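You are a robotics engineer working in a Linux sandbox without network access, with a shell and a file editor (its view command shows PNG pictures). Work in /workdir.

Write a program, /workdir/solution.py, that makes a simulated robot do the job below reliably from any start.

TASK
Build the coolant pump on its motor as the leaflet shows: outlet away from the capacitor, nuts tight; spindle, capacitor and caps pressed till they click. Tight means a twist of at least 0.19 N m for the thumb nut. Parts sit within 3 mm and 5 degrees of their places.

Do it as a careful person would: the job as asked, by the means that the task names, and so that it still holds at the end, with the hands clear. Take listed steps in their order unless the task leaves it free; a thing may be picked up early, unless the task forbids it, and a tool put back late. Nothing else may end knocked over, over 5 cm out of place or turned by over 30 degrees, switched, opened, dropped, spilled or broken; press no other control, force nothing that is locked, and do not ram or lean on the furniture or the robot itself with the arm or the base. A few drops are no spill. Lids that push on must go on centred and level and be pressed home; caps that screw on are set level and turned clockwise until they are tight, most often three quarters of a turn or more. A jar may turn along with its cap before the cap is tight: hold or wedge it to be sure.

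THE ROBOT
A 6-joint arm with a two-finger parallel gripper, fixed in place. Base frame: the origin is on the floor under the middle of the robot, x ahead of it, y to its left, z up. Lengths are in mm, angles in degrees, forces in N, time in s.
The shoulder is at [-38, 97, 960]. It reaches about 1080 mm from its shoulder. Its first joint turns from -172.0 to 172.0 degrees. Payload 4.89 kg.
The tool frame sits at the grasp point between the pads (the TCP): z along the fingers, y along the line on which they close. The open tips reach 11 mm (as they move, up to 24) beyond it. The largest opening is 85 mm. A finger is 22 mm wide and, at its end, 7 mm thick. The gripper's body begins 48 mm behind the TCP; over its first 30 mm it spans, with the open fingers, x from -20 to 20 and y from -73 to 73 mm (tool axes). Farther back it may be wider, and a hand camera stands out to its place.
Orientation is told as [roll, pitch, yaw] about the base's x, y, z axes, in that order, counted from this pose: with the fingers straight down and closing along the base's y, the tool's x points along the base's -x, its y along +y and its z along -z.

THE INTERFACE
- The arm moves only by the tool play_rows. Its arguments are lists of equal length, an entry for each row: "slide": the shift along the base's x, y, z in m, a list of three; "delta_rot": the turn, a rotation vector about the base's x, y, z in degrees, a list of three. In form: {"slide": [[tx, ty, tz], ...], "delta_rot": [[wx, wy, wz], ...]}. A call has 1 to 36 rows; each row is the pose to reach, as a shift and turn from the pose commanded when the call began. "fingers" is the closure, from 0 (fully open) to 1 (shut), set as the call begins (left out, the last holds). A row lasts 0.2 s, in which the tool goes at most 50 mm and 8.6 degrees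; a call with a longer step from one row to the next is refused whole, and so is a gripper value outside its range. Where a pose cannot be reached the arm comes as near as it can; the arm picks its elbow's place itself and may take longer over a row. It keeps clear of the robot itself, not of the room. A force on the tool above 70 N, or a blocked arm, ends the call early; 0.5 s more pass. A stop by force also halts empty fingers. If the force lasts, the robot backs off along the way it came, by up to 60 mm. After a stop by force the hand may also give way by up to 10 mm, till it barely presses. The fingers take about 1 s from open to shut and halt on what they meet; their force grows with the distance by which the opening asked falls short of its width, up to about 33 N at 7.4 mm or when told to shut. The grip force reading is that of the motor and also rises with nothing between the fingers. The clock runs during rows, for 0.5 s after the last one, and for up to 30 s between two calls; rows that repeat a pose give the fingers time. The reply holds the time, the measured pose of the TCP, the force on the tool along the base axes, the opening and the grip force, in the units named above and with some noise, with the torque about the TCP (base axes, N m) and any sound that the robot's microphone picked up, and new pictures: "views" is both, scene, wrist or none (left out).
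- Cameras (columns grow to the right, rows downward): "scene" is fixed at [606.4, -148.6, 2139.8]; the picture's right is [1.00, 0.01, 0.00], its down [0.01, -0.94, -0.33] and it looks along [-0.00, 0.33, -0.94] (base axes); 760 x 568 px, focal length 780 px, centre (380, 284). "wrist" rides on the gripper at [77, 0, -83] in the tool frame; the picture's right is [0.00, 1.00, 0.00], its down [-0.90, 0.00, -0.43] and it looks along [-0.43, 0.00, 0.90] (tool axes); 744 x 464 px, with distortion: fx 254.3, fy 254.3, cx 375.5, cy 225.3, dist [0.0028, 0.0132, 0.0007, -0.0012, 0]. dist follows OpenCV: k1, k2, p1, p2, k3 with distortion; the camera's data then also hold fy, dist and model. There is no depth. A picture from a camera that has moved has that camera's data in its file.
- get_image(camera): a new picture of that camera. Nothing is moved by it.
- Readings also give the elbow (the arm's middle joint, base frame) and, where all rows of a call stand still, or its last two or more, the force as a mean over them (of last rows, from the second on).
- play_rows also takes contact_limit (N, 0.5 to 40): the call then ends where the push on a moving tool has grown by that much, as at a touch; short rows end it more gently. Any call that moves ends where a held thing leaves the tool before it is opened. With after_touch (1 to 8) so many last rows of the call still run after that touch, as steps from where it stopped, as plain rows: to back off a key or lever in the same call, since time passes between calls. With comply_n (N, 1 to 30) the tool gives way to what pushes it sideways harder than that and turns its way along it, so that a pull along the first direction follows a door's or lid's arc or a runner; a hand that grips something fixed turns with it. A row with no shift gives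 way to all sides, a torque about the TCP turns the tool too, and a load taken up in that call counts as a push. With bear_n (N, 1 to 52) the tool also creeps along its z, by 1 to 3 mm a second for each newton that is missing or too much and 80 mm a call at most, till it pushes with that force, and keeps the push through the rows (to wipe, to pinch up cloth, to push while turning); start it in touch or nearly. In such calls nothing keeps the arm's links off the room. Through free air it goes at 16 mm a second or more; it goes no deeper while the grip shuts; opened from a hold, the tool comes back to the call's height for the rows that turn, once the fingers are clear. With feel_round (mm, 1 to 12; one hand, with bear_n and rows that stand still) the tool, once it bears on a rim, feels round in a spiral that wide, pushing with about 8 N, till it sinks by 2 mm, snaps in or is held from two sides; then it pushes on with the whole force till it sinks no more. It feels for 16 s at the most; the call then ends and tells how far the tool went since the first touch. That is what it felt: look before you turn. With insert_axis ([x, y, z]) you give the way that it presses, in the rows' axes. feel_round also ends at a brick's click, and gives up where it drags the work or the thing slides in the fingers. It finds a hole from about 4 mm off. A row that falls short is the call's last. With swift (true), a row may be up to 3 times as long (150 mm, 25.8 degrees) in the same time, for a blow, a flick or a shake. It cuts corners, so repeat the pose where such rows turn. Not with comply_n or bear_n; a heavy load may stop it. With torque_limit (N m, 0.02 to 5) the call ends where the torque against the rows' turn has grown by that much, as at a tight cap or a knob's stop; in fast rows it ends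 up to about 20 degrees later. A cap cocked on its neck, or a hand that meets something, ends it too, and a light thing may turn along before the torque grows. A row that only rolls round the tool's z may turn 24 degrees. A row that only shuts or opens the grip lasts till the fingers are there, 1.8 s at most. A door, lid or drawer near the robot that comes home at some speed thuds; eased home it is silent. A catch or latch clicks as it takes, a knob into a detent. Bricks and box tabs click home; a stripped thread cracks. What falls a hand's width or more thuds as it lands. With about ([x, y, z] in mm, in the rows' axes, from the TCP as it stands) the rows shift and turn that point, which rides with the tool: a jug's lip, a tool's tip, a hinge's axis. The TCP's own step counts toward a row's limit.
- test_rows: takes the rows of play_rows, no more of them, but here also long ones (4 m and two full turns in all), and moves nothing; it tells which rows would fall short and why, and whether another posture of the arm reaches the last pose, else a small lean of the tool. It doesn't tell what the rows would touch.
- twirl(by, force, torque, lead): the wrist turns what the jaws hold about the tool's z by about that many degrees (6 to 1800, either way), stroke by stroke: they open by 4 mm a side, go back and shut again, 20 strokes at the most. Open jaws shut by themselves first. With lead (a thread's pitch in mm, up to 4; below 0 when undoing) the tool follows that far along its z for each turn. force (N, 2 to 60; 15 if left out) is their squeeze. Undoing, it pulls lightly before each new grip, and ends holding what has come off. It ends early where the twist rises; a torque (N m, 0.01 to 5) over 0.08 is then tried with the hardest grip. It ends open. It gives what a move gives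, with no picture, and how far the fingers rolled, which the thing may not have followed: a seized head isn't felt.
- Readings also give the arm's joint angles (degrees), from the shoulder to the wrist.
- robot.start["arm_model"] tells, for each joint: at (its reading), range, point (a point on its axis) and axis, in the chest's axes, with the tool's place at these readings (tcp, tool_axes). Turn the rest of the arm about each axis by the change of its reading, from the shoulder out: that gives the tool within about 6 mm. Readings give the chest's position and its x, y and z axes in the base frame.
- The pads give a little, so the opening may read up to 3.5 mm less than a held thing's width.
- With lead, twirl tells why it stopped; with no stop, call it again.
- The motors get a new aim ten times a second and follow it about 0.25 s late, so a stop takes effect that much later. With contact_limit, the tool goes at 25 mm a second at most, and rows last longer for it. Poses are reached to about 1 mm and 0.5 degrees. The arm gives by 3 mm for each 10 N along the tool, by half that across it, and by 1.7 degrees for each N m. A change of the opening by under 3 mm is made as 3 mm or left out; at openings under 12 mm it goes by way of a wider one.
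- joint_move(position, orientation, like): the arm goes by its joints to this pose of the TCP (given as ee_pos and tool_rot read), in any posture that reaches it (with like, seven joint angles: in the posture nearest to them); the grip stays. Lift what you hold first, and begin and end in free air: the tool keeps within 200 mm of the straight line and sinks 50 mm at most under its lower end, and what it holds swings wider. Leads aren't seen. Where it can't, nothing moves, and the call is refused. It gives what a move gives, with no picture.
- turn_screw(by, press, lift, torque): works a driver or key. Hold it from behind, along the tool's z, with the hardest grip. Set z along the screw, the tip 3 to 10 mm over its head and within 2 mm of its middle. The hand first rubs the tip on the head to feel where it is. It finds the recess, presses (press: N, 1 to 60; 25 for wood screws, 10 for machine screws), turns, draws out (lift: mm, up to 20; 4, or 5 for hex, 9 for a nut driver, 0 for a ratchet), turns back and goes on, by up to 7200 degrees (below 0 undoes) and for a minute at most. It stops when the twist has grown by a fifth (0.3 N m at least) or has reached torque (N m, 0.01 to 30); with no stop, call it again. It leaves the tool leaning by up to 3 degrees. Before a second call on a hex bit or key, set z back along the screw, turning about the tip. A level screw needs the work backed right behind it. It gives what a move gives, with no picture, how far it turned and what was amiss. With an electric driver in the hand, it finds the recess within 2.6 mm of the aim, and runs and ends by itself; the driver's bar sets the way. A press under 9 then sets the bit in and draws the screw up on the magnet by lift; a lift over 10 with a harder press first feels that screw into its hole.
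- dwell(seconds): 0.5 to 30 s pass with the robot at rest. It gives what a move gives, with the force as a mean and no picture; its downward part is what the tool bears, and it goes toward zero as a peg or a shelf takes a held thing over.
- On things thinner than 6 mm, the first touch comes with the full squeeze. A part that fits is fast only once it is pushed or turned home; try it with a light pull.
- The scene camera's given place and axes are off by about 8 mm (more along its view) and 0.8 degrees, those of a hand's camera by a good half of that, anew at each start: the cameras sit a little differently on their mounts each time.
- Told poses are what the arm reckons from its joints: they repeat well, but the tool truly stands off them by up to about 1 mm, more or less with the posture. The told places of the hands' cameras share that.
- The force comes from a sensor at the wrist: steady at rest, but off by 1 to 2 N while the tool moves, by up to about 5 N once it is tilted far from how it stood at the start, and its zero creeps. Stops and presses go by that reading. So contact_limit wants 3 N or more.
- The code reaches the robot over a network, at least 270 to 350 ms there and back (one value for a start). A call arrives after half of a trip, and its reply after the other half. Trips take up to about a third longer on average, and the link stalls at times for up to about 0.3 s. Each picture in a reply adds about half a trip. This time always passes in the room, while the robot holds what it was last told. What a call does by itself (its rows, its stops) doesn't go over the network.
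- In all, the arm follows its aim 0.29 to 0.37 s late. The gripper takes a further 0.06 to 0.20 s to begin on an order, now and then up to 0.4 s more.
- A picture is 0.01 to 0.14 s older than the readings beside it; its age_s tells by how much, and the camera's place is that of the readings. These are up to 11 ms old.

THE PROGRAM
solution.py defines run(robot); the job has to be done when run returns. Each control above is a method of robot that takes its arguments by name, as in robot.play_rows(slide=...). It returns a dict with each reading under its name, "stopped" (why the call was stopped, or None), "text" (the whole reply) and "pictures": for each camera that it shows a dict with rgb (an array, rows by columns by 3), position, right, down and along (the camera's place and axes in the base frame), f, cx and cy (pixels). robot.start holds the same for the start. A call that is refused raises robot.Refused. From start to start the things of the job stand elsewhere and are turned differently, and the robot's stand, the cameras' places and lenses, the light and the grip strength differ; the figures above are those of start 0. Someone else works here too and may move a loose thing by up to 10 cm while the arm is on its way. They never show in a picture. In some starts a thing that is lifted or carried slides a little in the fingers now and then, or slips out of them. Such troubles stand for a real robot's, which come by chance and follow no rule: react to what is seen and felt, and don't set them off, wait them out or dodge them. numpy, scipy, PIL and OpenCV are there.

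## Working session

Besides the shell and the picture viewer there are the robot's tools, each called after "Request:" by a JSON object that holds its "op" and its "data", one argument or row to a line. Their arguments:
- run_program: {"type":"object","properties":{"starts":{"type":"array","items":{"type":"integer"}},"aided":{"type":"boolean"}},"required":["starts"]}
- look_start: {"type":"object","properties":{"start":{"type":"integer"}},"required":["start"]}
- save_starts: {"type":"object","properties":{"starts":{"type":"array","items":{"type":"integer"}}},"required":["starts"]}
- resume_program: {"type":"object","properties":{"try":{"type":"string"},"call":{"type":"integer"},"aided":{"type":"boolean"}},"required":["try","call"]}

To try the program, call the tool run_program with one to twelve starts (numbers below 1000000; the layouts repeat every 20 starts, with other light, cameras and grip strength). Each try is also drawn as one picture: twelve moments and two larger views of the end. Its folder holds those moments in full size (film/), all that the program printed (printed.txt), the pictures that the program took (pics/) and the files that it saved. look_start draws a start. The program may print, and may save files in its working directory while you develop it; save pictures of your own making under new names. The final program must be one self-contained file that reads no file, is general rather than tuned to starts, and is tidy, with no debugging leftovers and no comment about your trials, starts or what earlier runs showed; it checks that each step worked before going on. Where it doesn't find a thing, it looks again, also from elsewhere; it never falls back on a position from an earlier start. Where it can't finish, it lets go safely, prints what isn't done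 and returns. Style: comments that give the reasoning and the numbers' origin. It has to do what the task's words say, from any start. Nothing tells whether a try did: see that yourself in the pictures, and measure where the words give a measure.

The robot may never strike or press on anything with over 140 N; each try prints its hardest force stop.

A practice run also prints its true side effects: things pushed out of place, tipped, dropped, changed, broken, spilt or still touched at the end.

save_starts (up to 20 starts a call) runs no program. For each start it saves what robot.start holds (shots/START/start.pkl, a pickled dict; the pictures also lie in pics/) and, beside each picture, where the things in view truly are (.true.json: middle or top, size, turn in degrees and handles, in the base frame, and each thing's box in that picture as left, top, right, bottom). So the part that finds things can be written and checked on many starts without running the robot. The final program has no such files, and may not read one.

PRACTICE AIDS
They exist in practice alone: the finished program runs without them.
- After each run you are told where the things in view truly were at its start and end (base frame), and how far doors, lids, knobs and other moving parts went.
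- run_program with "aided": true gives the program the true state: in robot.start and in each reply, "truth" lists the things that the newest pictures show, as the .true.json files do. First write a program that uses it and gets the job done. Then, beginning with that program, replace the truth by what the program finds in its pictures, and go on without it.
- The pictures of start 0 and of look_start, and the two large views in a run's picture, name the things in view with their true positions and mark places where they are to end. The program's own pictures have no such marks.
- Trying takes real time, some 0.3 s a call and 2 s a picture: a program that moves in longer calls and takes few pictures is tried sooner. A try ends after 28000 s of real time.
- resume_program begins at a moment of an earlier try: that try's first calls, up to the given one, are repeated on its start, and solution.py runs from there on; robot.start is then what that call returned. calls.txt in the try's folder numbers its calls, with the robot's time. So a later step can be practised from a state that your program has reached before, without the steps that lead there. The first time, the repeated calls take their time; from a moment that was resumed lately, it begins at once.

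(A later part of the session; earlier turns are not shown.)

```bash
cd /workdir; cat src/f_arm.py src/g_scout.py
```

```text
# ---------------------------------------------------------------------------
# The arm
# ---------------------------------------------------------------------------

DOWN = np.diag([-1.0, 1.0, -1.0, 1.0])      # the tool's axes at roll, pitch and yaw 0
OPEN = 85.0


class Trouble(Exception):
    """A step did not work; it may be tried again."""


class NoWay(Trouble):
    """A move was not begun, as it would leave the arm's reach or meet something."""


def pointing_down(yaw, place=(0, 0, 0)):
    return shift(*place) @ turn(yaw * Z) @ DOWN


def lean_and_yaw(T):
    """Splits the tool's orientation into a lean (a level rotation vector) after a yaw."""
    swing = unit(np.cross(-Z, T[:3, 2])) * angle(-Z, T[:3, 2])
    return swing, heading(-(turn(-swing) @ T)[:3, 0])


class Kinematics:
    """The arm's joints, to tell beforehand what it reaches and where its links will be."""

    def __init__(self, start):
        model = start["arm_model"]
        chest = pose(np.array(start["chest axes"]).T, start["chest position"])
        self.real = [i for i, axis in enumerate(model["axis"]) if norm(axis) > 0.5]
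        self.points = apply(chest, model["point"])[self.real]
        self.axes = unit(np.array(model["axis"])[self.real] @ chest[:3, :3].T)
        self.zero = np.array(model["at"], float)[self.real]
        self.tool = chest @ pose(np.array(model["tool_axes"]).T, model["tcp"])
        # With the upper arm leaning back by over 17 degrees, or the elbow bent by over 157, the arm meets the robot's
        # body. The model is good to 6 mm, which a nearly straight elbow turns into 14 degrees.
        self.limits = np.array(model["range"], float)[self.real] + (6, -6)
        self.limits[1, 0], self.limits[2] = -14.5, (15.0, 154.0)

    def forward(self, q):
        T, points, axes = np.eye(4), [], []
        for point, axis, change in zip(self.points, self.axes, q - self.zero):
            points.append(T[:3, :3] @ point + T[:3, 3])
            axes.append(T[:3, :3] @ axis)
            step = turn(axis * change)
            step[:3, 3] = point - step[:3, :3] @ point
            T = T @ step
        return T @ self.tool, np.array(points), np.array(axes)

    def excess(self, q):
        """How far the joints are out of their ranges."""
        return float(np.max(np.maximum(np.maximum(self.limits[:, 0] - q, q - self.limits[:, 1]), 0)))

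    def solve(self, T, q=None, leeway=0.0):
        """Joint angles for the pose, near q or else in the arm's working posture; None if one of them is out of
        its range by more than the leeway."""
        free = q is None
        if free:
            first = self.zero[0] + wrap(heading(T[:3, 3] - self.points[0]) - heading(self.tool[:3, 3] - self.points[0]))
            q = np.array([first, 30.0, 80.0, 110.0, 90.0, wrap(first - lean_and_yaw(T)[1])])
        for _ in range(25):
            now, points, axes = self.forward(q)
            error = np.r_[T[:3, 3] - now[:3, 3], 300 * cv2.Rodrigues(T[:3, :3] @ now[:3, :3].T)[0].ravel()]
            if norm(error) < 0.3:
                q = np.r_[q[:5], wrap(q[5]) if free else q[5]]
                return q if self.excess(q) <= leeway else None
            J = np.c_[np.cross(axes, now[:3, 3] - points), 300 * axes].T
            step = np.degrees(np.linalg.solve(J.T @ J + 25 * np.eye(6), J.T @ error))
            q = q + step * min(1.0, 25 / np.abs(step).max())
        return None

    def links(self, q):
        """Centres and radii of balls that hold the forearm, the three wrist joints and the gripper's base."""
        T, points, _ = self.forward(q)
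        base, wrist = apply(T, [(0, 0, -112), (0, 0, -242)])
        chain = [(base, wrist, 42, 1.2), (wrist, points[4], 50, 1.25), (points[4], points[3], 50, 1.2),
                 (points[3], points[2], 52, 0.8)]
        balls = [(a + k * (b - a), radius) for a, b, radius, beyond in chain for k in np.linspace(0, beyond, 8)]
        return np.array([c for c, _ in balls]), np.array([r for _, r in balls], float)


class Arm:
    """Plays rows. They count from the pose that was last commanded, so that pose is kept here as aim."""

    def __init__(self, robot):
        self.robot, self.reply = robot, robot.start
        self.kinematics = Kinematics(robot.start)
        self.aim = self.pose
        self.clicks = 0

    @property
    def pose(self):
        rotation = Rotation.from_euler("xyz", self.reply["tool_rot"], degrees=True).as_matrix()
        return pose(rotation, self.reply["ee_pos"]) @ DOWN

    @property
    def width(self):
        return float(self.reply["gripper_width"])

    @property
    def force(self):
        return np.array(self.reply.get("mean force", self.reply["wrist_force"]), float)

    @property
    def joints(self):
        return np.array(self.reply["joint angles"], float)[self.kinematics.real]

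    def reaches(self, T):
        return self.kinematics.solve(T) is not None

    def outward(self, place):
        """The level way from the first joint's axis to that place."""
        return (place - self.kinematics.points[0]) * (1, 1, 0)

    def within_reach(self, T):
        """The pose, brought towards the middle of the arm's reach (600 mm out) by as much as it takes."""
        out = self.outward(T[:3, 3])
        way = unit(out) * np.sign(600 - norm(out))
        return next((P for P in (moved(T, d * way) for d in range(0, 200, 10)) if self.reaches(P)), T)

    def call(self, control, **arguments):
        """Any control; the aim is then taken to be where the tool is. Gives the reason of a stop, or ""."""
        try:
            self.reply = getattr(self.robot, control)(**arguments)
        except self.robot.Refused as refusal:
            raise Trouble(f"a move was refused: {refusal}") from None
        self.aim = self.pose
        heard = [line for line in self.reply["text"].splitlines() if line.startswith("heard")]
        self.clicks += any("snap" in line or "click" in line for line in heard)
        if "left the tool" in (self.reply["stopped"] or ""):
            raise Trouble("the part slipped out of the fingers")
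        return self.reply["stopped"] or ""

    def play(self, poses, **options):
        """One call of rows. True if a touch ended it."""
        start = self.aim
        stop = self.call("play_rows", slide=[((T - start)[:3, 3] / 1000).tolist() for T in poses],
                         delta_rot=[turn_between(start, T).tolist() for T in poses], **options)
        if "as much as was asked" in stop:
            # The commanded pose stays on the rows' line, at the point that the tool got to.
            line = [blend(A, B, k) for A, B in zip([start] + poses, poses) for k in np.linspace(0, 1, 30)]
            self.aim = min(line, key=lambda T: norm((T - self.pose)[:3, 3]) + norm(turn_between(T, self.pose)))
            return True
        if stop or "out of reach" in self.reply["text"]:
            raise Trouble("the arm did not get there: " + (stop or "out of reach"))
        self.aim = poses[-1]
        return False

    def follow(self, poses, last=None, **options):
        """Any number of rows, ending at rest, with the further options last for the last call. True at a touch."""
        # A row may go 50 mm and 8.6 degrees.
        poses = [T for A, B in zip([self.aim] + poses + poses[-1:], poses + poses[-1:] * 2) for T in steps_between(A, B, 49, 8.5)]
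        while poses:
            # A call has 36 rows at most, and a rotation vector tells no more than half a turn.
            turned = np.cumsum([norm(turn_between(A, B)) for A, B in zip([self.aim] + poses, poses[:36])])
            count = int(np.sum(turned < 170))
            rows, poses = poses[:count], poses[count:]
            if self.play(rows, **options, **({} if poses else last or {})):
                return True
        return False

    def slide(self, T, step=10.0, **options):
        """Go straight to the pose in rows of so many mm."""
        return self.follow(steps_between(self.aim, T, step, 4.0), **options)

    def settle(self, T):
        """Go to a pose close by, in free air. The arm keeps within 0.6 mm of its aim; beyond that the aim as
        reckoned here has drifted, and is set right."""
        for _ in range(2):
            self.slide(T, 3.0)
            if norm((self.pose - T)[:3, 3]) < 0.8 and norm(turn_between(self.pose, T)) < 0.4:
                return
            self.aim = blend(self.aim, self.pose, 0.8)
        self.slide(T, 3.0)

    def bear(self, force):
        """Push along the tool, which points down, with that force; then take the push off again, for which the arm
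        needs 1 mm for each 2.6 N."""
        still = [[0, 0, 0]] * 18
        stop = self.call("play_rows", slide=still, delta_rot=still, bear_n=force)
        log('bear', force, stop[:60], self.force, self.width, self.clicks)
        self.slide(moved(self.aim, (0 if stop else force / 2.6) * Z), 5.0)
        self.aim = self.pose

    def set_fingers(self, width, **options):
        self.play([self.aim] * 3, fingers=float(np.clip(1 - width / OPEN, 0, 1)), **options)

    def route(self, corners):
        """Eased rows from corner to corner, as a list of legs of (pose, joints); None if it leaves the reach.
        The tool turns the way round that keeps the last joint in its range."""
        q, legs, leeway = self.joints, [], self.kinematics.excess(self.joints) + 3
        for A, B in zip(corners, corners[1:]):
            goal = self.kinematics.solve(B)
            if goal is None:
                return None
            (lean_a, yaw_a), (lean_b, yaw_b) = lean_and_yaw(A), lean_and_yaw(B)
            about = (goal[0] - goal[5]) - (q[0] - q[5])
            spin, way = about + wrap(yaw_b - yaw_a - about), (B - A)[:3, 3]
            # Easing makes the longest row 1.57 times the mean one.
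            nearest = min(norm(self.outward(A[:3, 3])), norm(self.outward(B[:3, 3])), 480)
            count = int(np.ceil(max(norm(way) / 27, (abs(spin) + norm(lean_b - lean_a)) / 5.2, 2)))
            legs.append([])
            for k in (1 - np.cos(np.pi * np.arange(1, count + 1) / count)) / 2:
                out = self.outward(A[:3, 3] + k * way)
                place = A[:3, 3] + k * way + unit(out) * max(nearest - norm(out), 0)       # round the robot's body
                T = moved(turn(lean_a + k * (lean_b - lean_a)) @ pointing_down(yaw_a + k * spin), place)
                q = self.kinematics.solve(T, q, leeway)
                if q is None:
                    return None
                legs[-1].append((T, q))
        return legs


# ---------------------------------------------------------------------------
# Moving about over the bench and looking at it
# ---------------------------------------------------------------------------

COMFORT = 12.0                  # a gap beyond which more room is of no use


def gaps(points, room, things):
    """How near the points come to the bench and to each solid of the things, less the room that they need."""
    found = [(points[:, 2] - room).min() - BENCH]
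    for thing in things:
        near = np.linalg.norm(points - thing.middle, axis=1) - room < thing.shape.radius + 2 * COMFORT
        if near.any():
            local = apply(inverse(thing.pose), points[near])
            found += [(solid.distance(local) - room[near]).min() - thing.doubt for solid in thing.shape.solids]
    return np.array(found)


def crowding(found):
    return float(np.sum(np.maximum(1 - found / COMFORT, 0) ** 2))


def way_out(T):
    """The steepest way up that runs along the pads."""
    return unit(Z - T[2, 1] * T[:3, 1])


class Scout:
    """Moves the hand in free air, and keeps the picture of the bench up to date."""

    def __init__(self, robot):
        self.arm, self.bench = Arm(robot), Bench()
        self.lens = Lens(robot.start["pictures"]["wrist"])
        self.base = self.arm.kinematics.points[0] * (1, 1, 0)
        self.held = None            # the part in the hand; its pose is in the tool frame

    def facing(self, place):
        """The yaw at which the last joint is in the middle of its range, and the camera on the robot's side."""
        return heading(place - self.base)

    def body(self, T, width, joints=None, loaded=True):
        """Points on the hand at pose T, on the links behind it and on what it holds, and the room that each needs."""
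        points, room = hand_points(round(width))
        pieces = [(apply(T, points), room)]
        if joints is not None:
            pieces.append(self.arm.kinematics.links(joints))
        if self.held and loaded:
            pieces.append((apply(T @ self.held.pose, self.held.shape.hull), np.zeros(len(self.held.shape.hull))))
        return np.vstack([p for p, _ in pieces]), np.concatenate([room for _, room in pieces])

    def clearance(self, T, width, things, loaded=True):
        """The gaps round the arm with the tool at T; one far below 0 if it does not reach there."""
        joints = self.arm.kinematics.solve(T)
        return np.array([-1e3]) if joints is None else gaps(*self.body(T, width, joints, loaded), things)

    @property
    def ceiling(self):
        """The level above which nothing is met that someone could have moved into the way."""
        return BENCH + self.bench.pump.shape.height + 20 if self.bench.leaflet else SURVEY_HEIGHT - 30

    def lowest(self, T):
        return self.body(T, self.arm.width)[0][:, 2].min()

    def goto(self, T, **last):
        """Go to a pose in free air: straight if it is near, else up, over everything and down.
        Under the ceiling the hand goes slowly and stops at a touch."""
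        arm, start, things = self.arm, self.arm.aim, self.bench.others()
        over = max(self.ceiling + P[2, 3] - self.lowest(P) for P in (start, T))
        ways = [[start, T]] if norm((T - start)[:2, 3]) < 130 and norm(turn_between(start, T)) < 20 else []
        ways += [[start, *(arm.within_reach(moved(P, max(over + more - P[2, 3], 0) * Z)) for P in (start, T)), T]
                 for more in (2, 50, 100)]
        for corners in ways:
            legs = arm.route([A for A, B in zip(corners, corners[1:]) if norm(A - B) > 0.01] + [T])
            if legs is not None:
                # The first leg leads away from whatever the hand is at, and only has to come no nearer to it.
                least = [min(gaps(*self.body(start, arm.width, arm.joints), things).min() - 1, 2)] + [2] * 2
                if all(gaps(*self.body(P, arm.width, q), things).min() > gap
                       for leg, gap in zip(legs, least) for P, q in leg):
                    break
        else:
            raise NoWay("there is no clear way for the arm")
        fast, slow = [], []
        for P in (P for leg in legs for P, _ in leg):
            before = fast[-1] if fast else start
            rising = not slow and (P - before)[2, 3] > norm((P - before)[:2, 3]) - 1e-6 and P[2, 3] < over
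            (fast if not slow and (rising or self.lowest(P) > self.ceiling - 15) else slow).append(P)
        if fast or not slow:
            arm.follow(fast or [T], last=None if slow else last)
        if slow and arm.follow(slow, last=last, contact_limit=8):
            raise Trouble("the hand touched something on its way")

    def retreat(self):
        """Draw the hand out of whatever it is at, and up to the ceiling."""
        arm = self.arm
        for way, most in ((way_out(arm.aim), 45), (Z, np.inf)):
            rise = min(self.ceiling - self.lowest(arm.aim), most)
            if rise > 1 and arm.slide(arm.within_reach(moved(arm.aim, rise * way)), 5.0, contact_limit=15):
                raise Trouble("the hand touched something on its way up")

    def view(self):
        """The picture that came with the last reply."""
        view = View(self.arm.reply, self.lens)
        if self.held:
            view.held = Thing(self.held.shape, view.tool @ self.held.pose)
        return view

    def look(self, T):
        self.goto(T, views="wrist")
        return self.view()

    def looks(self, poses):
        """Pictures from those of the poses to which there is a way."""
        views = []
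        for T in poses:
            with contextlib.suppress(NoWay):
                views.append(self.look(T))
        return views

    def tour(self, radii=(480, 720), apart=22, height=SURVEY_HEIGHT):
        """Pictures from stations so many degrees apart on arcs about the robot, wherever the mat is under them."""
        first = self.facing(self.arm.aim[:3, 3])
        stations = [pointing_down(a, self.base + radius * level(a) + height * Z)
                    for a in first + span(110, apart) for radius in radii]
        stations, views = [T for T in stations if self.arm.reaches(T)], []
        while useful := [k for k, T in enumerate(stations) if self.bench.inside(T[:3, 3]) > -50]:
            views += self.looks([stations.pop(min(useful, key=lambda k: norm(stations[k] - self.arm.aim)))])
            if views and not self.bench.leaflet:        # the first tour also has to find the mat
                if self.bench.outline is None:
                    self.lens.balance(views[-1:])
                self.bench.find_mat(views)
        if self.bench.outline is None or len(views) < 3:
            raise Trouble("the bench is not seen")
        return views

    def calibrate(self):
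        """Fit the camera's mount together with the motor's pose, from six sides of it."""
        pump = self.bench.pump
        for _ in range(3):
            over = apply(pump.pose, (FLANGE + 105) * Z)
            self.bench.follow_pump([self.look(pointing_down(self.facing(over), over + 40 * Z))], least=0.2)
            over = apply(pump.pose, (FLANGE + 105) * Z)
            poses = [shift(*over) @ turn((self.facing(over) + yaw) * Z) @ turn(tilt * Y) @ DOWN
                     for yaw, tilt in ((-95, 0), (-35, -25), (10, 25), (55, -25), (115, 0), (10, 0))]
            views = self.looks(T for T in poses if self.clearance(T, OPEN, self.bench.large).min() > COMFORT)
            T = refine(pump.shape, pump.pose, views, (8, 8, 2, 0, 0, 3), (12, 10, 8, 6, 4, 3, 2, 1.5, 1.5),
                       calibrate=True)
            # Each picture has to agree, or the motor was moved between two of them.
            if len(views) > 3 and min(match(pump.shape, T, [view])[0] for view in views) > 0.4:
                pump.pose = T
                return
            self.lens.mount = NOMINAL_MOUNT.copy()
        raise Trouble("the camera could not be calibrated on the motor")

    def survey(self):
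        """Find everything anew. Gives the pictures."""
        bench, views = self.bench, self.tour()
        bench.boards, bench.parts = [], []
        bench.find_pump(views)
        bench.find_boards(views)
        bench.find_leaflet(views, self.base)
        if np.allclose(self.lens.mount, NOMINAL_MOUNT):
            self.calibrate()
            bench.find_boards(views)
            bench.find_leaflet(views, self.base)
        bench.find_all(views)
        return views

    def close_views(self, thing, ends=False):
        """Three pictures of a thing from as near as there is room for: two from the sides, one from above it.
        With ends, the first two look at the ends of a lying thing, from 45 degrees."""
        things, top = self.bench.others(), np.r_[thing.middle[:2], apply(thing.pose, thing.shape.hull)[:, 2].max()]
        probe, aside, choices = apply(thing.pose, thing.shape.hull[::7]), 135 if ends else 55, []
        for height, yaw in itertools.product(np.array((35, 70, 120, 180)) + thing.shape.radius, span(150, 30)):
            over = pointing_down(self.facing(top) + yaw, top)
            cost = height / 60 + abs(yaw) / 200 + 5 * ends * abs(over[:3, 0] @ thing.pose[:3, 2])
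            if cost < min((c for c, _ in choices), default=np.inf):
                poses = []
                for offset in ((-35, -aside, -height), (-35, aside, -height), (0, 0, -height)):
                    wish = over @ shift(*offset)
                    poses.append(self.arm.within_reach(wish))
                    eye = (poses[-1] @ self.lens.mount)[:3, 3]
                    hidden = np.any([other.hides(probe, eye) for other in things if other is not thing], 0)
                    gap = self.clearance(poses[-1], self.arm.width, things).min()
                    cost += norm(wish - poses[-1]) / 60 + 3 * np.mean(hidden) + 100 * (gap < COMFORT)
                choices.append((cost, poses))
        return self.looks(min(choices, key=lambda choice: choice[0])[1])
```

```bash
cd /workdir; cat src/h_handler.py
```

```text
# ---------------------------------------------------------------------------
# Finding a part, picking it up and setting it down
# ---------------------------------------------------------------------------

# How far the tool may tilt about the line on which it closes before the hand meets the bench: with the camera
# underneath, and with the camera on top. Between the two, a part can be turned by a right angle in one move.
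TILTS = (-41.0, 59.0)
TIGHT = -1.2        # the least gap round a grip; a known thing's doubt of 1 mm may be used up, as the hand feels its way
TIP_PLACES = grid(span(9, 0.5), (0,), np.arange(-12, 2, 0.5))


def opening(shape):
    """A part's place is known to about 1.5 mm; this leaves 3.7 mm on either side."""
    return shape.grip + 7.4


def tilt_of(T):
    return float(np.degrees(np.arctan2(T[2, 0], -T[2, 2])))


def straight_grip(part):
    """The tool's pose in the part's frame, coming along its axis. Only on a post can the tips go under its foot."""
    shape = part.shape
    tips = shape.tips if part.stock else max(shape.tips, 0.7)
    return shift(0, shape.offset, tips + fingertip(shape.grip)) @ DOWN


def slanted_grip(shape, band, slant, rests):
    """The same for a tool that leans against the part's axis, and how deep the band then lies in the pads. The
    pads' corners stay 1.2 mm over the part's lowest point in each of the orientations in which it is to rest."""
    frame = shift(0, shape.offset, np.mean(band)) @ turn(slant * Y)
    tips = TIP_PLACES
    line = apply(turn(-slant * Y), np.outer(np.linspace(*band, 7) - np.mean(band), Z)) - tips[:, None]
    depth = np.minimum(11 - np.abs(line[..., 0]), line[..., 2]).clip(-1, 5).mean(1)
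    corners = tips[:, None] + grid((-11, 11), np.array((-1, 1)) * (opening(shape) / 2 + 7), (0,))
    for R in rests:
        depth[apply(R @ frame, corners)[..., 2].min(1) < apply(R, shape.hull)[:, 2].min() + 1.2] = -np.inf
    return frame @ shift(*tips[depth.argmax()]) @ shift(z=fingertip(shape.grip)) @ DOWN, depth.max()


class Handler(Scout):
    def __init__(self, robot):
        super().__init__(robot)
        self.grasp = None       # the held part's pose in the tool frame when the fingers closed
        self.grasp_tilt = 0.0   # the tool's tilt then; at that tilt the part can rest again
        self.missed = []        # tool poses at which a grip has failed

    def inspect(self, part):
        """Look closely at a part, and put what is there in its stead. Gives that, or None."""
        bench, views = self.bench, self.close_views(part)
        if part.stock and bench.confirm_stock(part, views):
            return part
        # Whatever else was taken to be right there may be a second guess at the same thing.
        bench.parts = [other for other in bench.parts if other is not part and (
            other.stock or norm((other.middle - part.middle)[:2]) > 0.8 * part.shape.radius)]
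        alike = [shape for shape in dict.fromkeys(bench.wanted) if part.shape.colour in LOOKS[shape.colour]]
        found = bench.identify(alike, part.middle, views, bench.others())
        if found and found.shape is CAP and abs(lean(found.pose) - 90) < 40:     # from above, its ends look alike
            bench.parts.append(found)
            ends = self.close_views(found, ends=True)
            bench.parts.remove(found)
            found = bench.identify([CAP], found.middle, ends, bench.others(), 6)
        bench.parts += [found] if found else []
        # This also finds neighbours that have come since the survey, and a part that was moved a little way.
        bench.find_parts(views, part.middle, 70 if found else 130)
        return found

    def leads(self, shape, first):
        """Things that may be a part of that shape, the likeliest first: those that are known, then those that a new
        survey shows, then those that a slower tour from half the height shows."""
        bench, seen = self.bench, []

        def known():
            for _ in range(6):
                parts = [part for part in bench.parts if part.shape is shape and part not in seen]
                if parts:
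                    seen.append(min(parts, key=lambda part: (part is not first, part.evidence < 2 * shape.radius,
                                                             norm(part.middle - bench.pump.middle))))
                    yield seen[-1]

        yield from known()
        views = self.survey()
        yield from known()
        yield from bench.comb(shape, views)[:5]
        views = self.tour((420, 570, 720, 860), 14, BENCH + 190)
        bench.stock = [entry for entry in bench.stock if entry[0] is not shape]
        bench.find_all(views)
        yield from known()
        yield from bench.comb(shape, views)[:5]

    def find(self, shape, first=None):
        """A loose part of that shape, as seen from close by. What lies over 1020 mm out is beyond every grip."""
        for lead in self.leads(shape, first):
            part = self.inspect(lead) if norm(self.arm.outward(lead.middle)) < 1020 else None
            if part and part.shape is shape:
                return part
        raise Trouble(f"no {shape.name} is to be seen")

    def grips(self, part, slants, goals):
        """The grips that leave room, as (cost, grip, tilt), the best first. At that tilt of the tool, the part
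        leans by one of the goals; for a goal of None it is not set down."""
        things, found = self.bench.others(part), []
        level_spin = heading(apply(inverse(pose(part.pose[:3, :3], 0)), Z))
        bands = part.shape.bands[:1 if None in goals else None]
        for spin, slant, goal, band in itertools.product(level_spin + np.arange(0, 360, 12), slants, goals, bands):
            spun = turn(spin * Z)
            T = part.pose @ spun @ turn(slant * Y) @ DOWN
            tilts = [tilt_of(T)] + ([] if goal is None else [slant + goal * np.sign(tilt_of(T) - slant + 1e-6)])
            if abs(T[2, 1]) > 0.42 or min(tilts) < TILTS[0] or max(tilts) > TILTS[1]:
                continue
            if goal is None and slant == 0:
                grip, depth = straight_grip(part), 5.0
            else:
                grip, depth = slanted_grip(part.shape, band, slant,
                                           [part.pose @ spun] + [turn((tilt - slant) * Y) for tilt in tilts[1:]])
            T = part.pose @ spun @ grip
            room = self.clearance(T, opening(part.shape), things) if depth > 0 else np.array([-np.inf])
            if room.min() > TIGHT and self.arm.reaches(moved(T, 50 * way_out(T))):
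                cost = (crowding(room) + (5 - depth) / 2 + 4 * abs(T[2, 1]) + (slant / 50) ** 2
                        + sum(max(tilt / most for most in TILTS) ** 4 for tilt in tilts) + (goal or 0) % 90 / 15
                        + 2 * max(0.5 - room.min(), 0) + abs(wrap(lean_and_yaw(T)[1] - self.facing(T[:3, 3]))) / 400
                        + 2 * sum(norm((T - M)[:3, 3]) < 12 and angle(T[:3, 0], M[:3, 0]) < 40 for M in self.missed))
                found.append((cost, spun @ grip, None if goal is None else tilts[1]))
        return sorted(found, key=lambda entry: entry[0])

    def pick(self, part, grip):
        arm, bench, shape = self.arm, self.bench, part.shape
        T = part.pose @ grip
        up, width = way_out(T), opening(shape)
        self.missed.append(T)
        arm.set_fingers(width)
        view = self.look(moved(T, 45 * up))
        share, evidence = match(shape, part.pose, [view], bench.others(part))
        if evidence > -np.inf and share < 0.45 * part.share:
            raise Trouble(f"the {shape.name} has been moved")
        arm.settle(moved(T, 32 * up))
        if arm.slide(T, 3.0, contact_limit=4):
            if norm((arm.pose - T)[:3, 3]) > 2.5:
                raise Trouble(f"the fingers met something beside the {shape.name}")
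            arm.slide(moved(arm.aim, 1.2 * up))
        arm.set_fingers(0)
        if part.stock:
            bench.stock.remove(part.stock)
            part.stock = None
        if not -4.5 < arm.width - shape.grip < 2.5:
            raise Trouble(f"the fingers did not close on the {shape.name}")
        # The pads centre the part between them and square it; along them it stays where it lay.
        error = inverse(arm.pose) @ T
        self.grasp = shift(error[0, 3], 0, error[2, 3]) @ turn(turn_between(np.eye(4), error) * Y) @ inverse(grip)
        self.held, self.grasp_tilt = Thing(shape, self.grasp), tilt_of(T)
        bench.parts = [other for other in bench.parts if other is not part]
        arm.slide(moved(arm.aim, 45 * up), 5.0, views="wrist")
        self.check_hold(self.view())
        self.missed.pop()

    @property
    def gripping(self):
        """The pads give, so the opening reads up to 3.5 mm under a part's width."""
        return bool(self.held) and -4.5 < self.arm.width - self.held.shape.grip < 2.5

    def check_hold(self, view):
        """See how the part sits in the fingers. One picture tells that it has slid or turned along the pads, but
        not well enough to fit it so: it then has to be set down and taken again."""
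        held, view.held = self.held, None
        shape, axes = held.shape, view.tool[:3, :3]
        if not self.gripping:
            raise Trouble(f"the {shape.name} is not in the fingers")

        def fitted(T, spread):
            T = refine(shape, T, [view], spread, (3, 2, 1.5, 1.5), axes)
            return match(shape, T, [view])[0], T

        held.share, T = fitted(view.tool @ self.grasp, (0.6, 0.2, 0.3, 0, 0.5, 1))
        pads, down = shift(z=fingertip(shape.grip) - 4), -way_out(view.tool)
        turned = [view.tool @ pads @ turn(a * Y) @ inverse(pads) @ self.grasp for a in span(24, 4)]
        slides = grid(np.arange(-3, 14, 0.6), (-1, 0, 1)) @ [down, np.cross(down, axes[:, 1])]
        share, slid = max((fitted(S, (0.6, 0.2, 0.6, 0, 2, 1)) for _, S in search(shape, turned, slides, [view])[:4]),
                          key=lambda fit: fit[0])
        log('slide', share - held.share)
        # The pads' own edges look like the thin grey spindle's, so it takes more to tell that this has slid.
        firm = share - held.share < (0.35 if shape is SPINDLE else 0.14)
        view.held = Thing(shape, T if firm else slid)
        held.pose = inverse(view.tool) @ view.held.pose
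        if not firm:
            self.grasp = held.pose
            raise Trouble(f"the {shape.name} has slid in the fingers")

    def let_go(self, width, **last):
        """Open the fingers to that width and draw them away."""
        arm = self.arm
        arm.set_fingers(width)
        self.held = None
        arm.slide(moved(arm.aim, 45 * way_out(arm.aim)), 6.0, **last)

    def free_places(self, tilt):
        """Tool poses with that tilt at which the held part rests on a free spot of the mat, the best first."""
        bench, held, things = self.bench, self.held, self.bench.others()
        plan = Plan(*bench.whole(), 20)
        spots = plan.xy[grown(bench.on_plan(plan), -3)]
        spots = np.c_[spots, np.full(len(spots), BENCH)]
        room = np.min([thing.distance(spots + 5 * Z) for thing in things], 0) - held.shape.radius
        # 580 mm out, the arm can tilt the tool every way.
        costs = (np.abs(np.linalg.norm(self.arm.outward(spots), axis=1) - 580) / 120 - np.minimum(room, 80) / 25
                 + np.linalg.norm(spots - self.arm.aim[:3, 3], axis=1) / 600 + 100 * (room < 12))
        found = []
        for _ in range(8):
            k = costs.argmin()
            for yaw in range(0, 360, 30):
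                rest = resting(held.shape, turn(yaw * Z) @ turn(tilt * Y) @ DOWN @ held.pose, spots[k])
                T = rest @ inverse(held.pose)
                room = self.clearance(moved(T, 2 * Z), opening(held.shape), things, loaded=False)
                if costs[k] < 50 and room.min() > 0 and self.arm.reaches(moved(T, 70 * Z)):
                    found.append((costs[k] + 2 * crowding(room), T))
            costs[np.linalg.norm(spots - spots[k], axis=1) < 50] = np.inf
        return [T for _, T in sorted(found, key=lambda entry: entry[0])]

    def set_down(self, tilt):
        """Set the held part on the mat with the tool at that tilt. Gives it as a thing."""
        arm, bench, shape = self.arm, self.bench, self.held.shape
        for _ in range(4):
            places = self.free_places(tilt)
            if not places:
                break
            view = self.look(moved(places[0], 70 * Z))
            spot = np.r_[apply(places[0] @ self.held.pose, shape.middle)[:2], BENCH]
            ground = spot + grid(*[span(shape.radius + 10, 2)] * 2, (0,))
            u, v = view.project(ground[view.shows(ground)]).round().astype(int).T
            if np.sum((view.colours[v, u] != MAT) & view.free()[v, u]) > 25:
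                bench.parts.append(Thing(Shape("something", [Ring(shape.radius, 0, 40)]), shift(*spot)))
                continue
            if arm.slide(moved(places[0], 20 * Z), 5.0, contact_limit=5):
                raise Trouble(f"the {shape.name} met something on its way down")
            if not arm.slide(moved(places[0], -14 * Z), 1.5, contact_limit=3):
                raise Trouble(f"the {shape.name} did not come to rest on the mat")
            part = Thing(shape, resting(shape, arm.pose @ self.held.pose, spot), 3.0)
            arm.slide(moved(arm.aim, 0.5 * Z))
            self.let_go(opening(shape))
            bench.parts.append(part)
            return part
        raise Trouble(f"there is no room to set the {shape.name} down")
```

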